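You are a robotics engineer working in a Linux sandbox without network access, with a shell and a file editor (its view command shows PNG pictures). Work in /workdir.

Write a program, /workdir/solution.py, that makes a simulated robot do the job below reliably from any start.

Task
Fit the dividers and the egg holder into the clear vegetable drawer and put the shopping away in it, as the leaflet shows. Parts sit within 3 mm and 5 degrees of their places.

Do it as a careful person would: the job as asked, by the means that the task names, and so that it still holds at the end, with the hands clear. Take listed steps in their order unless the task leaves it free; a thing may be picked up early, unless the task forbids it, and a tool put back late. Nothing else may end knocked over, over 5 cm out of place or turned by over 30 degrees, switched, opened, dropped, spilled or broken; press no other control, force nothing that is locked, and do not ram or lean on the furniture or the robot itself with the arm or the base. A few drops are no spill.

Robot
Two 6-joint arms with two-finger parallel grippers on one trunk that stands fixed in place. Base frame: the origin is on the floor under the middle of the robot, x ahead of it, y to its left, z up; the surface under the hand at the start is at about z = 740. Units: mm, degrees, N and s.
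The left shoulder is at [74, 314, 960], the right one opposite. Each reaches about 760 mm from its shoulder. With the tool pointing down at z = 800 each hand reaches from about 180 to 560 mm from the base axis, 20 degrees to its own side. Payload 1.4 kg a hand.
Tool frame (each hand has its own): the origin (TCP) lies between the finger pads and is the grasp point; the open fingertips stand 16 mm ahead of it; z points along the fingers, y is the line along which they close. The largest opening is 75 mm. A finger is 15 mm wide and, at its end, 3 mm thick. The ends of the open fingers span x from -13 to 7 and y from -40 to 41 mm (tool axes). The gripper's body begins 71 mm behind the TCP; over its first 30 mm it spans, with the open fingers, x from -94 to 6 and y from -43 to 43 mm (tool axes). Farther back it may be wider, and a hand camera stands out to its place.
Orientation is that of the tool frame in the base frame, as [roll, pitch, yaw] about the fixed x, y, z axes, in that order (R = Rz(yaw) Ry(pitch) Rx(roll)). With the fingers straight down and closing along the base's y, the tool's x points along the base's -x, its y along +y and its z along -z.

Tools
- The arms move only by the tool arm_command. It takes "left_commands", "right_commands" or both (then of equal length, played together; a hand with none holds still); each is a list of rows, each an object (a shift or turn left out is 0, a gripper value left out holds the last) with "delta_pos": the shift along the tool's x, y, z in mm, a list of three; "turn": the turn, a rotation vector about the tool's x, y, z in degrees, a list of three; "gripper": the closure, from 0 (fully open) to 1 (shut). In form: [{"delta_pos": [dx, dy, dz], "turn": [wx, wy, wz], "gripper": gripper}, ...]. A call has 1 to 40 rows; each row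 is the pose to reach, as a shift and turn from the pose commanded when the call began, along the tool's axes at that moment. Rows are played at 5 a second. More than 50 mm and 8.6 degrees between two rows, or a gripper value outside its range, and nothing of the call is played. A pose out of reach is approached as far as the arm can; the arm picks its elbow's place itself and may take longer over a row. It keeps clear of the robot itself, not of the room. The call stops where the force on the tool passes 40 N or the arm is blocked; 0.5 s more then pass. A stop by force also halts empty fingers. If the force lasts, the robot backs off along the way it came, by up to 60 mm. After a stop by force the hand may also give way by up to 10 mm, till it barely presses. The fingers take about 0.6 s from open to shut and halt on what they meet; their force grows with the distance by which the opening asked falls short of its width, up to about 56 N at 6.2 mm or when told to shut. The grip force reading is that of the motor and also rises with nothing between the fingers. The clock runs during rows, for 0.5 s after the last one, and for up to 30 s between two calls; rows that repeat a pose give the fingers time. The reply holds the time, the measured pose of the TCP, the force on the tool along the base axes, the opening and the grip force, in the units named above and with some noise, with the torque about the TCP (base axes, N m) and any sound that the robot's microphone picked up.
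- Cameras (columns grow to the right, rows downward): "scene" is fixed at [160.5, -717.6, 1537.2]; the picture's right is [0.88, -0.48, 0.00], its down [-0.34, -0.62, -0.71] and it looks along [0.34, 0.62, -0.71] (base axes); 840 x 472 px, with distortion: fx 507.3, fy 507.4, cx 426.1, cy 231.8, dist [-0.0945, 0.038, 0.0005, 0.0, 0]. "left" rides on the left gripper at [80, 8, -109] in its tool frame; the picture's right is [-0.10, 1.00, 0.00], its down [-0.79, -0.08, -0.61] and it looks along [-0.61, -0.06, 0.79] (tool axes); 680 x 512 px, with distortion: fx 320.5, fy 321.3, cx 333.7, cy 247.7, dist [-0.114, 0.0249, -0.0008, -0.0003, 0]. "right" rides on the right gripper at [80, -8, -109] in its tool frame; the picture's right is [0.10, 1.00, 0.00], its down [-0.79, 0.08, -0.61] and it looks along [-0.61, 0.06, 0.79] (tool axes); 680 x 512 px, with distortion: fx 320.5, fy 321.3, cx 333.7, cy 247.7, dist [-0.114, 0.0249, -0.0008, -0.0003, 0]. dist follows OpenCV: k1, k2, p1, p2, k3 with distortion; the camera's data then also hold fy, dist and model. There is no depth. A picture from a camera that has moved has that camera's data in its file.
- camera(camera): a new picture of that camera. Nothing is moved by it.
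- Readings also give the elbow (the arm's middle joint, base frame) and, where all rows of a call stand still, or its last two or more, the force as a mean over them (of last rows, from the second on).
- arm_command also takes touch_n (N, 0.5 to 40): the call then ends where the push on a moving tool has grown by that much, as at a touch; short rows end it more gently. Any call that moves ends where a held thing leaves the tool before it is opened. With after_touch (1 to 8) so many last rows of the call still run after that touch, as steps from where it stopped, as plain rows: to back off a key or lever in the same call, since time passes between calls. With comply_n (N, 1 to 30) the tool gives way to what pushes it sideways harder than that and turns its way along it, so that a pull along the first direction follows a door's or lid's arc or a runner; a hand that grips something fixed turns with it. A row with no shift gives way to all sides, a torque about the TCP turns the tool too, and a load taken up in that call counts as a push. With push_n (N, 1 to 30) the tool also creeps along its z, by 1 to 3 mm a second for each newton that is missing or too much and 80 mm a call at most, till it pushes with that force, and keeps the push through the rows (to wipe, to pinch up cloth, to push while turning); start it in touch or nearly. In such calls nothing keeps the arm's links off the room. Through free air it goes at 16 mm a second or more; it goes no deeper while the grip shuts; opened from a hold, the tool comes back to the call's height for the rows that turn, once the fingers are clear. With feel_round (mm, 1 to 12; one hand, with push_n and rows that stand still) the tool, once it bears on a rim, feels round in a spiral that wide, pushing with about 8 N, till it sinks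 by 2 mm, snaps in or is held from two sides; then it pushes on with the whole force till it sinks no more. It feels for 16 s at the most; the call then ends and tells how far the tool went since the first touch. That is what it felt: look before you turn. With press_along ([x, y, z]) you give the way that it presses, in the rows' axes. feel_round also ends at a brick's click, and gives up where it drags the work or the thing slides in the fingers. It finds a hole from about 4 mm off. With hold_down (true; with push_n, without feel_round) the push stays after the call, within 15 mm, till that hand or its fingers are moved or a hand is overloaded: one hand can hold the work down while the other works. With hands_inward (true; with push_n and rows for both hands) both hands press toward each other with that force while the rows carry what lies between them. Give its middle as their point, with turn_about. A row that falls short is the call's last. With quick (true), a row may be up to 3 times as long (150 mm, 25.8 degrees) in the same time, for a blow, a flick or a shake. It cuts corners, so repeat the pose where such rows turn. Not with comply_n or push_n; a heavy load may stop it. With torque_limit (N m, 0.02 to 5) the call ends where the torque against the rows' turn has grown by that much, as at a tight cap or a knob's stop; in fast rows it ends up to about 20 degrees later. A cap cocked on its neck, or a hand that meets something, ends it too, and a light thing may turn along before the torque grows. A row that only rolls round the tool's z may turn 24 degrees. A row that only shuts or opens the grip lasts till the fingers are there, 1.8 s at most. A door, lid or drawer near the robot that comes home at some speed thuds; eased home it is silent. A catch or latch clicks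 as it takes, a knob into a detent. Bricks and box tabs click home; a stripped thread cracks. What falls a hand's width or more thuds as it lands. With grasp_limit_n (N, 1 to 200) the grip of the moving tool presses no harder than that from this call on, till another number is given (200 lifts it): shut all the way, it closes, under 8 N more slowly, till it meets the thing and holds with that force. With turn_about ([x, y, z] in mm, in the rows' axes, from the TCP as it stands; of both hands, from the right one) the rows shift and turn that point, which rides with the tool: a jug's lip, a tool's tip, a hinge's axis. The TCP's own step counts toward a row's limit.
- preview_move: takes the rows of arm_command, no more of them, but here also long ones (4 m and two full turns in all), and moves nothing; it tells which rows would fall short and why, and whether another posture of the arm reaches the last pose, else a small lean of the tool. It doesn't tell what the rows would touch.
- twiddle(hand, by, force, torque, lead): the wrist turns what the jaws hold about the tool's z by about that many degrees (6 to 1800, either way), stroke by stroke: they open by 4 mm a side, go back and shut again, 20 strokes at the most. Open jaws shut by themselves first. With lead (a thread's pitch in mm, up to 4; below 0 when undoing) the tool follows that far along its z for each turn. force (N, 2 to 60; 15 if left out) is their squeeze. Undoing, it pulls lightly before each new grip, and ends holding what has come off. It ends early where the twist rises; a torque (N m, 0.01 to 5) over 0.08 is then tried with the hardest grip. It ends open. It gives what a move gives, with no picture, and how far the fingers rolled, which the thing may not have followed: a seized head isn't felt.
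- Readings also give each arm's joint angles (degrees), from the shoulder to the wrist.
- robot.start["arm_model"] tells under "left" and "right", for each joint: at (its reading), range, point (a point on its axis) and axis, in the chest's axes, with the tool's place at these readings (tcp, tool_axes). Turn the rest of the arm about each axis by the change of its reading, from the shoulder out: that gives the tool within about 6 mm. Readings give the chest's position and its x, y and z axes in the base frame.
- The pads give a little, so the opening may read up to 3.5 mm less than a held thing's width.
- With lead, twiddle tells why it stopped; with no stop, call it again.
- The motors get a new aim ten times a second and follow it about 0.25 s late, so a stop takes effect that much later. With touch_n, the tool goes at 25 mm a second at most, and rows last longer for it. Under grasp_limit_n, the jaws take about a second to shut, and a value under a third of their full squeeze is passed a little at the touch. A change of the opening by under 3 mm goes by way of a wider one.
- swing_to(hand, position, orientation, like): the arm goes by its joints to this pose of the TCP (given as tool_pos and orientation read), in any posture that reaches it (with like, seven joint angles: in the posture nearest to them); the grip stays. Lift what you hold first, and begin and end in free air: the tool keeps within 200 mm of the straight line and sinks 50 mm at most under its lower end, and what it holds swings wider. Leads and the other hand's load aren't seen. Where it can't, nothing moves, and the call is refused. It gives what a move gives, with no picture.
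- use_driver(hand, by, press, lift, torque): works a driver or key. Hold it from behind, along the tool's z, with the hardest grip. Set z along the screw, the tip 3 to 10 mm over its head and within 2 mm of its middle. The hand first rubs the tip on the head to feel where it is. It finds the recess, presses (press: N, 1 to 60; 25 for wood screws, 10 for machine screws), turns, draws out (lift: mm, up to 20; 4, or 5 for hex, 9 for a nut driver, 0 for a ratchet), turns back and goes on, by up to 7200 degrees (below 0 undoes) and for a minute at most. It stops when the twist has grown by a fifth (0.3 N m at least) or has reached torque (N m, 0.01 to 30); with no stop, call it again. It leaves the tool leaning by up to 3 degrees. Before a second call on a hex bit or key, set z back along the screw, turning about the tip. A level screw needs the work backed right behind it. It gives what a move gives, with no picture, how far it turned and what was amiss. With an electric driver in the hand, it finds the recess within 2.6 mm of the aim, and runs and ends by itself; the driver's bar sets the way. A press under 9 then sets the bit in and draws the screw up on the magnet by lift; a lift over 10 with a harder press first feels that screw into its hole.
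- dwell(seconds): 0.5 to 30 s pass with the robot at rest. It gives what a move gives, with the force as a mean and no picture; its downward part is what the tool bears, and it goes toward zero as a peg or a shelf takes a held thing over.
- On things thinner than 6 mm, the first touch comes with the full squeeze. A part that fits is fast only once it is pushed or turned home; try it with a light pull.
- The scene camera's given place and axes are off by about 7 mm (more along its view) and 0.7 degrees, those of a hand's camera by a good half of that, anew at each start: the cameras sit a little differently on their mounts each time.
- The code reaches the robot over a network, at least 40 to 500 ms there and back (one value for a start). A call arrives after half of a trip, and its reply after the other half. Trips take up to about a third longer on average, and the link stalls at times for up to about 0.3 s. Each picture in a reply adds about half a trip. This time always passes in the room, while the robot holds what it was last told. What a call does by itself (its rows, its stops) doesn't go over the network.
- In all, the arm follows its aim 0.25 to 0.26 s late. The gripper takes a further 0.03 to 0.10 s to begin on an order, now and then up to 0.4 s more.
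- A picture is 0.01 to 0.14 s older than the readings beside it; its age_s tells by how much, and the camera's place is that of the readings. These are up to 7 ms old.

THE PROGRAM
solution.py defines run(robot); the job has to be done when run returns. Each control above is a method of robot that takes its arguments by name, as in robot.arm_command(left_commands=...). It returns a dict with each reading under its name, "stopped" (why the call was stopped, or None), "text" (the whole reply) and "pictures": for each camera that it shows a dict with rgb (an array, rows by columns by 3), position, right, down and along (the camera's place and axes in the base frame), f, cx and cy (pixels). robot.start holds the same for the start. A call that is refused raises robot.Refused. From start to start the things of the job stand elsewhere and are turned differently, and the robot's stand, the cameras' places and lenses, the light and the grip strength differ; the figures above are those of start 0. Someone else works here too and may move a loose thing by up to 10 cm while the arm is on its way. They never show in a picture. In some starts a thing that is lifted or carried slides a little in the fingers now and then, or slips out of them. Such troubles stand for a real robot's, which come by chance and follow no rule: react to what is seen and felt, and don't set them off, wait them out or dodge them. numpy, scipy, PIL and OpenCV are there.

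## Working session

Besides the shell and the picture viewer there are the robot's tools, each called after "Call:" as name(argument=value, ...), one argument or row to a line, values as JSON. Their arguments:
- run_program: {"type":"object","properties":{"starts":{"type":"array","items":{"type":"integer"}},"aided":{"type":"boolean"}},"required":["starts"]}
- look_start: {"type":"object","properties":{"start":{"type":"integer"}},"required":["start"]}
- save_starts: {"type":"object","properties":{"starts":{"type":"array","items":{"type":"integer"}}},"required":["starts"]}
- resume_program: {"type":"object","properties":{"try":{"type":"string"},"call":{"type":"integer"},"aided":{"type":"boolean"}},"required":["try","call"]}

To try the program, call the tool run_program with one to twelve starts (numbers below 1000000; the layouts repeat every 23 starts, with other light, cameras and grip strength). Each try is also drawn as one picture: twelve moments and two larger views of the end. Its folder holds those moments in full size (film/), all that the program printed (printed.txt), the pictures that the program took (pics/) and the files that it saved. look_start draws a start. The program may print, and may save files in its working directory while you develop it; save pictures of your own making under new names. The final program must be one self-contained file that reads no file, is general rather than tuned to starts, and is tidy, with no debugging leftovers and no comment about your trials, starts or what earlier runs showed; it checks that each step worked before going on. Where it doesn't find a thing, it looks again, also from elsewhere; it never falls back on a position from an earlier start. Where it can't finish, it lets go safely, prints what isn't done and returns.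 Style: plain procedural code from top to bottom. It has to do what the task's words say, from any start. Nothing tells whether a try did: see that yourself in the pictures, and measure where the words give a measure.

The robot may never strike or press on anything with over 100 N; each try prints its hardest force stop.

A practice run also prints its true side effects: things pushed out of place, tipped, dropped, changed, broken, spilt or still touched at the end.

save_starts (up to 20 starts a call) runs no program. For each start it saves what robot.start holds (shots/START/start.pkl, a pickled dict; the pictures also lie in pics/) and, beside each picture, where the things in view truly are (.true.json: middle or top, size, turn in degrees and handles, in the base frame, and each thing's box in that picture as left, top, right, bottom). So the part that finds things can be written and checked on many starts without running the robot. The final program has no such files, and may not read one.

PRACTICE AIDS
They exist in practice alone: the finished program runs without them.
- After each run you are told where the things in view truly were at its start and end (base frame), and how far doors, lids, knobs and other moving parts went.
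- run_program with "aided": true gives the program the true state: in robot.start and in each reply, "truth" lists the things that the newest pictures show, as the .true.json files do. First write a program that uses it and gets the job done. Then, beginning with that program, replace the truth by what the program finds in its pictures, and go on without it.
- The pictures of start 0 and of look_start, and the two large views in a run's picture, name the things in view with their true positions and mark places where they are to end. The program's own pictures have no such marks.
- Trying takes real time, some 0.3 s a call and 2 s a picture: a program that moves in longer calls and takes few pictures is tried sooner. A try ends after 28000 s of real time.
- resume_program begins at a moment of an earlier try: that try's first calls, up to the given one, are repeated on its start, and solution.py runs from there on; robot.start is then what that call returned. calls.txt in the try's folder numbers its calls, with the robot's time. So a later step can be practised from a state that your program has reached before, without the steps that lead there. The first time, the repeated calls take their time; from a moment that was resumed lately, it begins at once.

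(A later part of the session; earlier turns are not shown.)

```bash
cd /workdir; ls; ls dev; wc -l dev/src/*.py; ls -d tries/* 2>/dev/null | tail -12
```

```text
dev
pics
runs
shots
solution.py
start0
view
all13.sh
ba.pkl
ba.py
ba2.py
ba_finger.py
base0.py
both.sh
build.py
cam.py
close0.pkl
debug.py
fake.py
fit0.py
kin.py
lay_0.pkl
lay_1.pkl
lay_10.pkl
lay_13.pkl
lay_17.pkl
lay_2.pkl
lay_20.pkl
lay_3.pkl
lay_6.pkl
lay_7.pkl
lay_8.pkl
lib.py
meas0.py
mont.py
plot.py
poses0.pkl
poses3.pkl
poses7.pkl
prep.py
prep_006_0.pkl
prep_006_3.pkl
prep_006_7.pkl
prep_007_0.pkl
prep_011_1.pkl
prep_011_10.pkl
prep_011_13.pkl
prep_011_17.pkl
prep_011_2.pkl
prep_011_20.pkl
prep_011_6.pkl
prep_011_8.pkl
rectgrip.py
reg.py
reg2.py
reg3.py
reg4.py
regdata.pkl
replay.py
sets.py
show.py
src
sub.py
survey.py
sv_0.pkl
sv_2.pkl
sv_24.pkl
sv_3.pkl
sv_31.pkl
sv_33.pkl
sv_34.pkl
sv_35.pkl
sv_36.pkl
sv_37.pkl
sv_38.pkl
sv_39.pkl
sv_4.pkl
sv_40.pkl
sv_41.pkl
sv_42.pkl
sv_43.pkl
sv_44.pkl
sv_45.pkl
sv_5.pkl
sv_6.pkl
sv_7.pkl
sv_9.pkl
t1.py
t10.py
t11.py
t12.py
t13.py
t14.py
t15.py
t16.py
t17.py
t2.py
t3.py
t4.py
t5.py
t6.py
t7.py
t8.py
t9.py
truth.py
use.py
x_fric.py
x_sweep.py
   171 dev/src/10_geometry.py
   289 dev/src/20_shapes.py
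   186 dev/src/30_filter.py
   409 dev/src/40_vision.py
   309 dev/src/50_plan.py
   114 dev/src/55_places.py
   140 dev/src/60_motion.py
   158 dev/src/70_survey.py
   365 dev/src/80_job.py
  2141 total
```

```bash
cd /workdir; cat dev/src/80_job.py
```

```text
# ---------------------------------------------------------------- handling one thing

# How far a thing may be from where it is thought to be in the fingers, along the tool's axes.
GRIPPED_SD = np.array([1, 0.3, 1, 0.7, 1.5, 0.5])
CARRIED_SD = np.array([1, 0.1, 1.5, 0.2, 2.5, 0.2])


def is_part(name):
    return sort_of(name) not in SHOPPING


def lose(name, why):
    """Marks a thing as one to be sought; returns the setback that this is."""
    THINGS[name]['lost'] = True
    return Setback(why % name)


def hover_over(robot, hand, tool, way, least):
    """Travels to a place over a pose, as high as a hand should pass over things if the arm reaches."""
    heights = span(least, max(least, 85), 10)
    room = joint_room(joints_for(hand, moved(tool, heights[:, None] * way)))
    travel(robot, hand, joints_for(hand, raised(hand, tool, heights[room > 4].max(initial=least) * way)))


def rise(robot, hand, height):
    """Raises the hand along its fingers, or with what it holds straight up, as far as it reaches."""
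    tool = where(hand)
    for up in span(max(height, 0), 0, 10)[:-1]:
        above = raised(hand, tool, up * (Z if ARMS[hand]['holds'] else finger_way(tool)))
        if joint_room(joints_for(hand, above)) > -1:
            glide(robot, hand, above)
            return


def draw_out(robot, hand):
    """Raises the hand out from among the things."""
    rise(robot, hand, TABLE_Z + 95 - robot_balls(hand)[:, 2].min())


def grip(robot, name, plan):
    """Looks at a thing from close by and shuts the fingers on it."""
    hand, thing = plan['hand'], THINGS[name]
    arm, planned, known = ARMS[hand], where(name) @ plan['grasp'], shaped_things()
    way = finger_way(planned)
    park(robot, OTHER[hand])
    hover_over(robot, hand, planned, way, level_above(name, where(name)) - where(name)[2, 3])
    set_fingers(robot, hand, plan.get('opening') or best_opening(name, planned, plan['width'], 6))
    look(robot, hand)
    if missing(known):
        raise Setback('not where it was: %s' % ', '.join(missing(known)))
    glide(robot, hand, raised(hand, planned, 50 * way))
    loosen(name, [1.5, 1.5, 0, 0, 0, 0.5 * bool(thing['kind']['period'])])
    if name not in look(robot, hand):
        raise lose(name, 'the %s is not where it was')
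    tool = where(name) @ plan['grasp']
    if missing(known) or norm(tool[:3, 3] - planned[:3, 3]) > 7 or joint_room(joints_for(hand, tool)) < -1.5:
        raise Setback('the %s has to be taken in another way' % name)
    settle(robot, hand, raised(hand, tool, 22 * way), 2.2)
    glide(robot, hand, tool, 6)
    DEBUG('   at grasp, miss', to_six(inverse(tool) @ where(hand)), 'opening', arm['opening'])
    if miss(hand, tool) > 6:
        raise lose(name, 'the fingers met something on their way to the %s')
    set_fingers(robot, hand, 0, GRIPS[sort_of(name)]['force'])
    DEBUG('   gripped', arm['opening'], 'miss', to_six(inverse(tool) @ where(hand)))
    if not plan['width'] * 0.75 - 4 < arm['opening'] < plan['width'] / np.cos(np.radians(plan.get('askew', 0))) + 4:
        raise lose(name, 'the fingers did not close on the %s')
    arm.update(holds=name, gripped=arm['opening'])
    thing['taken from'] = where(name)
    in_plane = from_six(to_six(inverse(tool) @ where(hand)) * (1, 0, 1, 0, 1, 0))
    set_thing(name, hand, inverse(plan['grasp'] @ in_plane), np.zeros(6))
    loosen(name, GRIPPED_SD, where(hand))


def still_holds(hand):
    arm = ARMS[hand]
    return arm['holds'] is not None and arm['opening'] > 0.7 * arm['gripped'] - 1


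def check_hold(robot, hand, cameras, sd):
    """Feels that the thing is still in the fingers and looks where it sits there now.
    Tells whether the last of the cameras saw it."""
    name = ARMS[hand]['holds']
    if not still_holds(hand):
        raise Setback('the %s has left the fingers' % name)
    loosen(name, sd, where(hand))
    return [name in look(robot, camera) for camera in cameras][-1]


def tool_to_put(hand, pose):
    """The pose of the hand that puts what it holds at this pose."""
    return pose @ relative(hand, ARMS[hand]['holds'])


def watch(robot, hand, pose, busy_tool, turn):
    """Brings the free hand to where it sees a divider go in; returns the camera to watch with."""
    busy = OTHER[hand]
    others = robot_balls(busy, np.array([ARMS[busy]['joints'], joints_for(busy, busy_tool)])).reshape(-1, 4)
    q = viewpoint(hand, pose[:3, 3] + 80 * Z, 330, others, turn, pose[:3, 1])
    if q is None:
        return 'scene'
    travel(robot, hand, q)
    return hand


def bring_over(robot, hand, goals, turn):
    """Carries the held thing over the goal that suits its present seat in the fingers best. Returns the
    poses of its release and of its rest, in the frame of the goals' parent, and the camera that sees it."""
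    name, parent = ARMS[hand]['holds'], goals['parent']
    for _ in range(3):
        grasp, turns = relative(hand, name), turns_of(name)
        best, cost = plan_release(name, hand, turns @ grasp, np.array([ARMS[hand]['gripped'] + 2]), np.zeros(1), goals, 60)
        if best is None:
            raise Setback('there is no room to put the %s down' % name)
        release, rest = (goals[key][best[0]] @ turns[best[1], 0] for key in ('releases', 'rests'))
        pose = where(parent) @ release
        tool = tool_to_put(hand, pose)
        hover_over(robot, hand, tool, Z, level_above(name, pose) - pose[2, 3])
        cameras = [hand, watch(robot, OTHER[hand], pose, tool, turn)] if name in RACK_PLACES else [hand]
        seen = check_hold(robot, hand, cameras, CARRIED_SD)
        DEBUG('   slid', to_six(inverse(relative(hand, name)) @ grasp), 'doubt', doubt(name, parent or 'drawer'), 'cost %.1f' % cost, cameras, seen)
        if not seen:
            loosen(name, *stray_of(name))
        elif norm(to_six(inverse(grasp) @ relative(hand, name))) < 6:
            break
    return release, rest, cameras[-1]


def off_by(name, pose):
    """How far the two ends of a thing's underside are from where they should be, along its axes."""
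    ends = THINGS[name]['kind']['solids'][0, 3] * np.array([X, -X])
    return carry(inverse(pose) @ where(name), ends) - ends


def lower(robot, hand, parent, release, camera):
    """Lowers the held thing in stages, and makes good at each what the pictures show."""
    name = ARMS[hand]['holds']
    for up in [88, 72, 45] if name in RACK_PLACES else [22]:
        for _ in range(4):
            settle(robot, hand, tool_to_put(hand, moved(where(parent) @ release, up * Z)), 3, 8)
            loosen('drawer', [0.3, 0.3, 0, 0, 0, 0.08])
            seen = check_hold(robot, hand, [camera], CARRIED_SD / 3)
            off = off_by(name, moved(where(parent) @ release, up * Z))
            DEBUG('   stage', up, 'off', off.ravel(), 'doubt', doubt(name, parent or 'drawer'), seen)
            if missing(['drawer']) or (is_part(name) and up > 50 and not seen):
                raise Setback('the %s is not seen over its place' % name)
            if abs(off[:, :2]).max() < (2.5 if sort_of(name) in BAYS else 1.4) and abs(off[:, 2]).max() < 3:
                break
            if off[:, 2].max() > 5:
                raise Setback('the %s does not go down' % name)
    tool = tool_to_put(hand, where(parent) @ release)
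    glide(robot, hand, tool, 6)
    DEBUG('   at release, miss', to_six(inverse(tool) @ where(hand)))
    if miss(hand, tool) > 7:
        raise Setback('the %s does not go down' % name)


def let_go(robot, hand, parent, rest):
    """Opens the fingers as far as there is room and draws the hand out."""
    arm = ARMS[hand]
    name, tool = arm['holds'], where(hand)
    off = to_six(inverse(where(parent) @ rest) @ where(name))
    set_fingers(robot, hand, best_opening(name, tool, arm['gripped'] + 2, 4))
    arm.update(holds=None, load=0.0)
    drop, in_hole = max(off[2], 0), sort_of(name) == 'egg' and rest[2, 3] % TABLE_Z > FLOOR + 4
    if name in RACK_PLACES:
        set_thing(name, parent, rest @ shift(np.clip(off[0], -2, 2)), [0.7, 0.4, 0.5, 0.5, 30 / THINGS[name]['kind']['size'], 0.2])
    elif in_hole:
        set_thing(name, parent, rest, [0.5, 0.5, 1, 0, 0, 0])
        loosen(name, [0, 0, 0, 5, 5, 0], where(name) @ shift(0, 0, 16))
    else:
        rolls = 3 + drop / 2 if sort_of(name) in ('egg', 'mandarin', 'radish') else 0.7
        spread = [1.5 + drop / 6, 1.5 + drop / 6, 0.7, rolls, 0.5 if THINGS[name]['kind']['period'] else rolls, 0.7 + drop / 10]
        set_thing(name, parent, rest @ shift(*off[:2].clip(-3, 3)), spread)
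    if parent == 'egg holder':
        loosen(parent, [0.7, 0.7, 0, 0, 0, 0.4])
    rise(robot, hand, max(level_above(name, where(name)) + 12 - tool[2, 3], 45))


def inspect(robot, name, hand=None):
    """Looks at a thing from where its outline is in good sight; if it isn't seen, it counts as lost."""
    point = carry(where(name), THINGS[name]['kind']['solids'][:1, :3] * 1.8)[0]
    for turn in (0, 45, -45):
        view = peek(robot, point, 230 + THINGS[name]['kind']['size'] / 2, turn, hand)
        fits = track(view) if view else {}
        DEBUG_FITS(view or dict(camera='?'), fits, [name])
        if name in fits and fits[name]['good']:
            return
    THINGS[name]['lost'] = True


def put_down(robot, hand, goals):
    """Puts the held thing down at one of the goals, with a few tries, and looks how it ends."""
    name = ARMS[hand]['holds']
    for turn in (0, 45, -45):
        try:
            release, rest, camera = bring_over(robot, hand, goals, turn)
            lower(robot, hand, goals['parent'], release, camera)
            break
        except Setback as setback:
            if turn < 0 or not still_holds(hand):
                raise
            print('again: %s' % setback)
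            DEBUG('AGAIN', setback)
            draw_out(robot, hand)
    let_go(robot, hand, goals['parent'], rest)
    if name not in look(robot, camera):
        inspect(robot, name, hand)
    DEBUG('   ends', to_six(inverse(where(goals['parent']) @ rest) @ where(name)), 'in drawer', relative(name, 'drawer')[:3, 3], in_place(name))


def move(robot, name, goals, plan):
    """Grips a thing and carries it to one of the goals; without goals, slides it nearer over the table."""
    hand = plan['hand']
    THINGS[name]['moves'] = THINGS[name].get('moves', 0) + 1
    DEBUG_PLAN(name, goals, plan)
    grip(robot, name, plan)
    if goals:
        ARMS[hand]['load'] = GRIPS[sort_of(name)]['mass']
        rise(robot, hand, level_above(name, where(name)) - where(name)[2, 3])
        put_down(robot, hand, goals)
    else:
        glide(robot, hand, plan_slide(name, hand), 6)
        DEBUG('   slid to', where(name)[:3, 3], 'opening', ARMS[hand]['opening'])
        if not still_holds(hand):
            raise Setback('the %s has left the fingers' % name)
        let_go(robot, hand, None, on_table(*where(name)[:2, 3], heading(where(name))))
        THINGS[name].update({'lost': True, 'taken from': where(name)})


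def free_hands(robot):
    """After a setback: puts back what is still held, and gets the fingers clear."""
    for hand, arm in ARMS.items():
        name = arm['holds']
        if still_holds(hand):
            draw_out(robot, hand)
            back = THINGS[name]['taken from'][None]
            put_down(robot, hand, dict(parent=None, rests=back, releases=back, costs=np.zeros(1)))
        elif name:
            arm.update(holds=None, load=0.0)
            hang_on(name, None)
            THINGS[name]['lost'] = True
        elif robot_balls(hand)[:, 2].min() < TABLE_Z + 90:
            set_fingers(robot, hand, min(arm['opening'] + 5, FULL_OPEN))
        draw_out(robot, hand)


# ---------------------------------------------------------------- the job

STEPS = [['long divider'], ['short divider'], ['cross divider 1', 'cross divider 2'], ['egg holder'], *map(all_named, SHOPPING)]


def distance_of(name):
    return min(norm((where(name)[:3, 3] - shoulder)[:2]) for shoulder in SHOULDER.values())


def choose_direct(names):
    """A move that puts one of these things in its place, the farthest one if it can be done well."""
    for name in sorted(names, key=distance_of, reverse=True):
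        goals = goals_of(name)
        limit = 40 if name in RACK_PLACES else least_cost(name, goals) + 5 + 4 * THINGS[name].get('moves', 0)
        if plan := plan_move(name, goals, limit):
            return name, goals, plan
    return None


def choose_nearer(names):
    """A move that brings one of these things to where it can be gripped better."""
    names = sorted((name for name in names if name not in RACK_PLACES), key=distance_of)
    for name in names:
        goals = stopovers(name)
        if plan := plan_move(name, goals, 14 + 3 * THINGS[name].get('moves', 0)):
            return name, goals, plan
    pinches = [(name, plan_pinch(name, hand)) for name in names for hand in ARMS]
    name, plan = min(pinches, key=lambda pinch: pinch[1]['cost'], default=(None, None))
    if plan is None or plan['cost'] > 35:
        raise Setback('no way to take it was found')
    return name, None if sort_of(name) in ('mandarin', 'rice cake', 'radish') else stopovers(name), plan


def behind_drawer(name):
    """Whether the dividers, once they are in, will be in the way of the hand that takes this thing."""
    x, y = relative(name, 'drawer')[:2, 3] if name in shaped_things() else (0, 0)
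    return x > INNER_X and abs(y) < INNER_Y + 15


def work_on(robot, names, is_due, choose):
    """Moves things of one sort for as long as any is due; tells whether none is any more."""
    for _ in range(4 + 5 * len(names)):
        try:
            free_hands(robot)
            seek_lost(robot)
            due = [name for name in names if is_due(name)]
            able = [name for name in due if name in shaped_things() and THINGS[name].get('moves', 0) < 8]
            if not able:
                return not due
            move(robot, *choose(able))
        except (Setback, robot.Refused) as setback:
            print('setback with the %s: %s' % (sort_of(names[0]), setback))
            DEBUG('SETBACK', setback)
    return not any(map(is_due, names))


def review(robot):
    """Looks into the drawer from both sides, and closer at whatever is not seen there."""
    seen = set()
    loosen('egg holder', [1.5, 1.5, 0, 0, 0, 1])
    for hand, side in SIDE.items():
        for turn in (-30, 30):
            view = peek(robot, carry(where('drawer'), np.array([[0, 80 * side, 40]]))[0], 300, turn, hand)
            fits = track(view) if view else {}
            DEBUG_FITS(view or dict(camera='?'), fits, [])
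            seen.update(name for name in fits if fits[name]['good'])
    for name in sum(STEPS, []):
        if name not in seen and in_place(name):
            DEBUG('  not seen in review', name)
            inspect(robot, name)


def not_done():
    return [name for name in sum(STEPS, []) if not in_place(name)]


def do_job(robot):
    survey(robot)
    for sort in SHOPPING:
        work_on(robot, all_named(sort), behind_drawer, choose_nearer)
    for _ in range(3):
        for names in STEPS:
            done = work_on(robot, names, lambda name: not in_place(name), lambda able: choose_direct(able) or choose_nearer(able))
            if not done and is_part(names[0]):
                return
        review(robot)
        if not not_done():
            return


def set_down(robot, hand):
    """The last resort: lowers what the hand holds till it touches something, and opens."""
    try:
        glide(robot, hand, moved(where(hand), (TABLE_Z - robot_balls(hand)[:, 2].min()) * Z), 5, touch_n=10)
    except Setback:
        pass
    set_fingers(robot, hand, min(ARMS[hand]['opening'] + 12, FULL_OPEN))
    name, ARMS[hand]['holds'] = ARMS[hand]['holds'], None
    hang_on(name, None)


def retire(robot, hand):
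    """Leaves a hand empty and clear of everything."""
    if ARMS[hand]['holds']:
        set_down(robot, hand)
    draw_out(robot, hand)
    park(robot, hand)


def run(robot):
    start_filter(robot.start)
    for hand in ARMS:
        resync(robot, hand)
    for work in (do_job, free_hands, lambda robot: retire(robot, 'left'), lambda robot: retire(robot, 'right')):
        try:
            work(robot)
        except (Setback, robot.Refused) as setback:
            print('given up: %s' % setback)
    print('not done: %s' % ', '.join(not_done()) if not_done() else 'everything is in its place')
```

```bash
cd /workdir; cat dev/src/55_places.py dev/src/70_survey.py; cat dev/debug.py
```

```text
# ---------------------------------------------------------------- where the leaflet puts things
# In the drawer's frame. The long divider runs across it; two cross dividers part the front into
# three compartments and the short one parts the back into two.

FLOOR, INNER_X, INNER_Y = 3.0, 117.0, 187.0
FRONT, BACK = (LONG_SLOT - 2 - INNER_X) / 2, (LONG_SLOT + 2 + INNER_X) / 2
OUTER_BAY = (CROSS_SLOT + 2 + INNER_Y) / 2
EGG_SEAT = 11.0
# Each compartment's middle, half its size, the turn of what lies in it, and their spots from the middle.
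BAYS = {
    'mandarin': ((FRONT, 0), (78, 60), 0, list(zip(*grid([38, -38], [29, -29])))),
    'rice cake': ((FRONT, -OUTER_BAY), (78, 61), 0, [(0, -29), (0, 29)]),
    'radish': ((BACK, (INNER_Y + SHORT_SLOT + 2) / 2), (36, 118), -90, [(0, 0)]),
    'bottle': ((BACK, (SHORT_SLOT - 2 - INNER_Y) / 2), (36, 67), 0, [(0, -31), (0, 31)]),
}
# How each may be let go of where the fingers have no room: shifts along x and y, heights and rolls.
LEEWAY = {
    'mandarin': ([0, -4, 4], [0], [0, 5, 10], [0]),
    'rice cake': ([0], span(-12, 12, 3), span(0, 40, 5), span(-24, 24, 8)),
    'radish': ([0, -3, 3], [0, -10, 10], span(0, 55, 5), span(-36, 36, 12)),
    'bottle': ([0, -5, 5], [0, -4, 4], [0], [0]),
}


def seats_of(name):
    """The poses in which things of this sort are to end, and the thing whose frame they are in."""
    sort = sort_of(name)
    if sort == 'long divider':
        return 'drawer', (shift(LONG_SLOT, 0, FLOOR) @ spin(Z, 90.0))[None]
    if sort in ('short divider', 'cross divider'):
        side, slots = (1, [SHORT_SLOT]) if sort == 'short divider' else (-1, [CROSS_SLOT, -CROSS_SLOT])
        seats = []
        for slot in slots:
            at_wall = np.array([side * INNER_X, slot])
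            at_long = carry(relative('long divider', 'drawer'), np.array([[slot, -2 * side, 0]]))[0, :2]
            turn = np.degrees(np.arctan2(*(side * (at_wall - at_long))[::-1]))
            seats.append(shift(*(at_wall + at_long) / 2, FLOOR) @ spin(Z, turn))
        return 'drawer', np.array(seats)
    if sort == 'egg holder':
        return 'drawer', shift(FRONT, OUTER_BAY, FLOOR)[None]
    if sort == 'egg':
        return 'egg holder', shift(*np.array(HOLDER_HOLES).T, EGG_SEAT)
    middle, _, turn, spots = BAYS[sort]
    return 'drawer', shift(*(middle + np.array(spots)).T, FLOOR) @ spin(Z, turn)


def in_place(name):
    """Whether a thing is known to sit where the leaflet shows it."""
    if name not in shaped_things() or THINGS[name]['parent'] in ARMS:
        return False
    sort, period = sort_of(name), THINGS[name]['kind']['period']
    parent, seats = seats_of(name)
    pose = relative(name, parent)
    off = inverse(seats[np.argmin(norm(seats[:, :3, 3] - pose[:3, 3]))]) @ pose
    turned = abs((heading(off) + period / 2) % period - period / 2) if period else 0
    if sort == 'egg':
        return norm(off[:3, 3] + 10 * off[:3, 2] - 10 * Z) < 5 and slant(off) < 15
    if sort in BAYS:
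        middle, half = BAYS[sort][:2]
        body = carry(pose, THINGS[name]['kind']['solids'][:1, :3])[0]
        low = body[2] < FLOOR + THINGS[name]['kind']['solids'][0, 2] + 9
        return (abs(body[:2] - middle) < half).all() and low and turned < 20 and (sort != 'bottle' or slant(off) < 12)
    top = carry(off, THINGS[name]['kind']['solids'][0, 3] * np.array([X, -X]))[:, 2].max()
    return norm(off[:2, 3]) < 2.8 and top < 3 and max(turned, slant(off)) < 4


def goals_of(name):
    """Where a thing may be let go of, where it then comes to rest, and what each choice costs."""
    sort = sort_of(name)
    parent, seats = seats_of(name)
    free = np.ones(len(seats), bool)
    for other in shaped_things():
        if other != name and sort_of(other) == sort and in_place(other):
            free[np.argmin(np.where(free, norm(seats[:, :3, 3] - relative(other, parent)[:3, 3]), np.inf))] = False
    if sort == 'egg' and (free & (seats[:, 0, 3] == 0)).any():
        free &= seats[:, 0, 3] == 0
    seats = seats[free][:1] if sort == 'rice cake' else seats[free]
    if sort == 'egg':
        seat, up = grid(range(len(seats)), [4, 7])
        rests = seats[seat.astype(int)]
        return dict(parent=parent, rests=rests, releases=moved(rests, up[:, None] * Z), costs=(up - 4) / 1.5)
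    if sort not in LEEWAY:
        return dict(parent=parent, rests=seats, releases=seats, costs=np.zeros(len(seats)))
    seat, x, y, up, roll = grid(range(len(seats)), *LEEWAY[sort])
    rests, balls, axis = shift(x, y, 0) @ seats[seat.astype(int)], thing_balls(name), THINGS[name]['kind']['solids'][0, 2]
    releases = rests @ shift(0, 0, axis) @ spin(X, roll) @ shift(0, 0, -axis)
    lowest = carry(releases, balls[:, :3])[..., 2].min(1)
    releases = moved(releases, (lowest[np.argmin(abs(roll))] - lowest + up + 1.2)[:, None] * Z)
    room = [clearance(where(parent) @ moved(poses, 8 * Z), balls, obstacles(name)) for poses in (releases, rests)]
    costs = tight(np.minimum(room[0] + 1, room[1] + 4)) + (x * x + y * y) / 50 + up / 5 + (roll / 18) ** 2
    return dict(parent=parent, rests=rests, releases=releases, costs=costs)


def carton_holes():
    return shift(*np.array(CARTON_HOLES).T, EGG_SEAT)


def stopovers(name):
    """Goals on the table, or in the carton, from which the thing can be taken anew with a better grip."""
    parent, seats = seats_of(name)
    target, (poses, rows) = (where(parent) @ seats)[:, :3, 3].mean(0), obstacles(name)
    rests = on_table(*grid(span(240, 720, 20), span(-660, 560, 20), span(-90, 90, 45) if THINGS[name]['kind']['period'] else [0]))
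    balls = thing_balls(name, 22)
    rests = rests[~near_edge(carry(rests, balls[:, :3])).any(1)]
    costs = tight(clearance(moved(rests, 100 * Z), balls, (moved(poses, 100 * Z), rows), 45) / 4 - 4)
    if sort_of(name) == 'egg' and 'carton' in shaped_things():
        holes = where('carton') @ carton_holes()
        rests = np.vstack([rests, holes])
        costs = np.r_[costs + 4, tight(clearance(holes, thing_balls(name), obstacles(name, 'carton'), 40) / 4 + 2)]
    costs[norm(rests[:, :3, 3] - where(name)[:3, 3]) < 30] = np.inf
    costs = np.array([costs + ((norm((rests[:, :3, 3] - shoulder)[:, :2]) - 400) / 90) ** 2
                      + (max(norm((target - shoulder)[:2]) - 480, 0) / 60) ** 2 for shoulder in SHOULDER.values()])
    best = np.unique(np.argsort(costs)[:, :25])
    return dict(parent=None, rests=rests[best], releases=moved(rests[best], 1.2 * Z), costs=costs[:, best].min(0) - costs.min())
# ---------------------------------------------------------------- finding everything

SHOPPING = {'egg': 6, 'mandarin': 4, 'rice cake': 2, 'radish': 1, 'bottle': 2}
# Where the left hand looks at the table from (x, y, z, azimuth, tilt); the right one mirrors it.
LOOKOUTS = [(300, 560, 980, 15, 0), (300, 260, 980, 0, 0), (340, 60, 1000, -25, 10), (480, 90, 1020, -25, 24),
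            (470, 120, 980, -75, 22), (540, 360, 1000, 0, 25), (400, 400, 980, 10, 10), (460, 500, 1000, 45, 18)]


def all_named(sort):
    return ['%s %d' % (sort, k + 1) for k in range(SHOPPING[sort])]


def missing(names):
    return [name for name in names if name not in shaped_things()]


def sweep(robot, turn):
    """Pictures of the whole table, with the hands turned by so much from their usual lookouts."""
    views = []
    for hand, side in SIDE.items():
        park(robot, OTHER[hand])
        for x, y, z, azimuth, tilt in np.array(LOOKOUTS, float):
            q = joints_for(hand, moved(pointing(azimuth * side + turn, tilt), (x, y * side + turn, z)))
            if joint_room(q) > 0 and route(hand, q) is not None:
                travel(robot, hand, q)
                set_fingers(robot, hand, FULL_OPEN)
                views.append(take_view(robot, hand))
        park(robot, hand)
    return views


def track_all(views):
    for view in views:
        fits = track(view)
        DEBUG_FITS(view, fits, [])


def lock_on(name, views):
    """Finds the drawer in one hand's pictures, and with it the errors of that arm's readings.
    These are some degrees at first, so each picture is searched by itself and the best comes first."""
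    kind, trials = KINDS['drawer'], []
    places, leeway = on_table(*grid(span(380, 680, 10), span(-300, 300, 10))), np.diag(np.square([12, 12, 10, 3, 3, 3]))
    for view in views:
        for pose in propose([view], kind, places, span(-20, 20, 4), 2):
            fit = fit_outline(view, kind, view['pose'], pose, room_solids([]), np.zeros(6), leeway)
            if fit and fit['support'] > 0.5:
                trials.append((fit['count'] * (fit['support'] - 0.45), view, pose))
    if not trials:
        return False
    _, first, pose = max(trials, key=lambda trial: trial[0])
    set_thing(name, None, pose, [25, 25, 0.3, 0, 0, 4])
    others = sorted((view for view in views if view is not first),
                    key=lambda view: -outline_score(view, kind, inverse(view['pose'][None]) @ pose)[1][0])
    for view in [first] + others:
        track(view, False)
    return True


def find_drawer(views):
    """Locks both arms on to the drawer; tells whether each has seen it."""
    for name, hand in (('drawer', 'left'), ('drawer 2', 'right')):
        if not lock_on(name, [view for view in views if view['camera'] == hand + ' camera']):
            return False
        THINGS['drawer']['lost'] = hand == 'left'
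    unite('drawer', 'drawer 2')
    for view in views:
        track(view, False)
    return True


def find_rest(views):
    """Looks in the pictures for all that is not found yet; tells whether nothing is missing any more."""
    x, y = where('drawer')[:2, 3]
    if missing(['leaflet']):
        find(['leaflet'], views, on_table(*grid(x + span(150, 280, 5), y + span(-130, 80, 6))), span(-14, 14, 2))
    if missing(['rack']) and find(['rack'], views, on_table(*grid(span(230, 450, 4), span(-300, 220, 8))), 90 + span(-15, 15, 1.5)):
        for name, (x, y) in RACK_PLACES.items():
            set_thing(name, 'rack', shift(x, y, RACK_FLOOR), [1.5, 0.7, 0.3, 1, 0.2, 0.3])
    loose = [['egg holder'], ['carton'], *map(all_named, ['radish', 'rice cake', 'bottle', 'mandarin'])]
    for names in filter(None, map(missing, loose)):
        find(names, views, free_places())
    track_all(views)
    if missing(all_named('egg')):
        holes = [] if missing(['carton']) else [where('carton') @ carton_holes()]
        find(missing(all_named('egg')), views, np.vstack([free_places()] + holes))
        track_all(views)
    return not missing(sum(loose, ['leaflet', 'rack']) + all_named('egg'))


def survey(robot):
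    """Finds the things, and with them the errors of the cameras and arms."""
    views = []
    for turn in (0, 20, -20):
        views += sweep(robot, turn)
        if ('drawer' in shaped_things() or find_drawer(views)) and find_rest(views):
            break
    if missing(['drawer', 'leaflet', 'rack']):
        raise Setback('not found: %s' % ', '.join(missing(['drawer', 'leaflet', 'rack'])))
    FILTER['table'] = Delaunay(np.vstack([carry(where(name), thing_balls(name, 20)[:, :3])[:, :2] for name in shaped_things()]))


def haunts(name, points, radius):
    """Where a lost thing may stand: within a radius of some points, also in the seats made for it."""
    sort = sort_of(name)
    places = [free_places([other for other in THINGS if THINGS[other]['parent'] == name])]
    if sort in GRIPS:
        parent, seats = seats_of(name)
        places.append(where(parent) @ seats)
    if name in RACK_PLACES:
        x, y = RACK_PLACES[name]
        return np.vstack([places[-1], where('rack') @ shift(x + span(-20, 20, 4), y, RACK_FLOOR)])
    if sort in GRIPS:
        places.append(where('drawer') @ shift(*grid(span(-100, 100, 5), span(-170, 170, 5)), FLOOR))
    if sort == 'egg' and not missing(['carton']):
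        places.append(where('carton') @ carton_holes())
    places = np.vstack(places)
    return places[(norm(places[:, None, :2, 3] - points[:, :2]) < radius).any(1)]


def peek(robot, point, distance, turn, hand=None):
    """A picture of a point from the nearer hand, or the given one; None where it has no view of it."""
    hand = hand or min(ARMS, key=lambda hand: norm(SHOULDER[hand] - point))
    park(robot, OTHER[hand])
    q = viewpoint(hand, point, distance, robot_balls(OTHER[hand]), turn)
    if q is None or route(hand, q) is None:
        return None
    travel(robot, hand, q)
    set_fingers(robot, hand, FULL_OPEN)
    return take_view(robot, hand)


def seek(robot, name):
    """Looks for a lost thing where it was, then from other sides, then all over the table."""
    thing = THINGS[name]
    thing['sought in vain'] = thing.get('sought in vain', 0) + 1
    points = np.array([where(name)[:3, 3], thing.get('taken from', where(name))[:3, 3]])
    points[:, 2] = TABLE_Z + 25
    points = points[:1] if norm(points[0] - points[1]) < 100 else points[::-1]
    views, yaws = [], [0.0] if name in RACK_PLACES else None
    for turns in ([0, 45], [-45], None):
        new = [peek(robot, point, 330, turn) for point in points for turn in turns] if turns else sweep(robot, 0)
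        track_all(filter(None, new))
        views += filter(None, new)
        if views and find([name], views, haunts(name, points, 170 if turns else 999), yaws):
            thing.update({'lost': False, 'sought in vain': 0})
            loosen(name, [0, 0, 1, 1, 1, 0])
            track_all(views)
            if name != 'drawer' and (abs(relative(name, 'drawer')[:2, 3]) < (INNER_X, INNER_Y)).all():
                hang_on(name, 'drawer')
            DEBUG('  found', name, where(name)[:3, 3], 'was', points[-1])
            return


def seek_lost(robot):
    """Seeks all that is lost, the large things first."""
    lost = [name for name, thing in THINGS.items() if thing.get('lost') and thing.get('sought in vain', 0) < 2]
    for name in sorted(lost, key=lambda name: -THINGS[name]['kind']['size']):
        seek(robot, name)
import pickle as _pickle, time as _time
np.set_printoptions(suppress=True, precision=2, linewidth=220)
_LOG = dict(moves=[], plays=[], views=[], notes=[])
def DEBUG(*a, **k):
    if a and a[0] is not None:
        if '__OFFLINE__' in globals(): print(*a, **k)
        else:
            with open('debug.txt', 'a') as f: print(*a, **k, file=f)
def _state():
    return dict(table=FILTER['table'].points[FILTER['table'].convex_hull.ravel()] if FILTER.get('table') else None, mean=FILTER['mean'].copy(), cov=FILTER['cov'].astype(np.float32), arms={h: {k: (v.copy() if hasattr(v, 'copy') else v) for k, v in a.items()} for h, a in ARMS.items()},
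                things={n: {k: v for k, v in t.items() if k != 'kind'} for n, t in THINGS.items()})
def DEBUG_PLAY(hand, tools, gripper, options, reply):
    _LOG['plays'].append(dict(hand=hand, tools=tools, gripper=gripper, options=options, reply={k: v for k, v in reply.items() if k not in ('pictures', 'truth')}))
    extra = [l for l in reply['text'].split('\n') if any(w in l.lower() for w in ('sound', 'thud', 'click', 'crack', 'short', 'heard'))]
    if reply['stopped'] or extra: DEBUG('   call', len(_LOG['plays']), 't', reply['time_s'], reply['stopped'], extra)
def DEBUG_MOVE(hand, path, step):
    a = ARMS[hand]
    _LOG['moves'].append(dict(hand=hand, path=np.array(path), step=step, q=a['joints'].copy(), aim=backward(hand, a['aim']), droop=a['droop'].copy(), load=a['load'], play=len(_LOG['plays'])))
def DEBUG_VIEW(view, reply):
    view['number'] = len(_LOG['views'])
    _LOG['views'].append(dict(camera=view['camera'], picture={k: v for k, v in reply['pictures'][view['camera'].split()[0]].items() if k != 'rgb'}, truth=reply.get('truth'), state=_state(), play=len(_LOG['plays'])))
def DEBUG_FITS(view, fits, only=None):
    DEBUG('  v%s %s:' % (view.get('number'), view['camera'][0]), ' '.join('%s%s=%.2f/%.1f/%d' % ('' if f['good'] else '!', n[:3] + n[-1], f['support'], f['surprise'], f['count']) for n, f in fits.items() if not f['good'] or only is None or n in only))
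def DEBUG_PLAN(name, goals, plan):
    DEBUG('>>', name, 'to', goals and (goals['parent'] or 'stopover'), plan['hand'], 'cost %.1f' % plan['cost'], np.round(plan['parts'], 1), 'at', where(name)[:2, 3].round(), 'grasp', plan['grasp'][:3, 3], 'tilt %.0f' % (180 - slant(plan['grasp'])), 'call', len(_LOG['plays']), 'view', len(_LOG['views']), *(['PINCH', plan['values'], 'off pad %.1f' % plan['off_pad']] if 'values' in plan else []))
def DEBUG_END():
    if 'drawer' in THINGS: DEBUG('END', {n: in_place(n) for n in THINGS if sort_of(n) in GRIPS and not in_place(n)}, {n: np.round(np.r_[relative(n, 'drawer')[:3, 3], heading(relative(n, 'drawer')), slant(where(n))], 1).tolist() for n in THINGS if sort_of(n) in GRIPS})
    _LOG['end'] = _state(); _LOG['poses'] = {n: where(n) for n in THINGS}
    _pickle.dump(_LOG, open('log.pkl', 'wb')); import resource; print('cpu %.0f s, %.0f MB, calls %d, views %d' % (_time.process_time(), resource.getrusage(0).ru_maxrss / 1024, len(_LOG['plays']), len(_LOG['views'])))

_run = run
def run(robot):
    try:
        _run(robot)
    except Exception:
        import traceback; print(traceback.format_exc()[-900:]); DEBUG(traceback.format_exc())
    DEBUG_END()
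```

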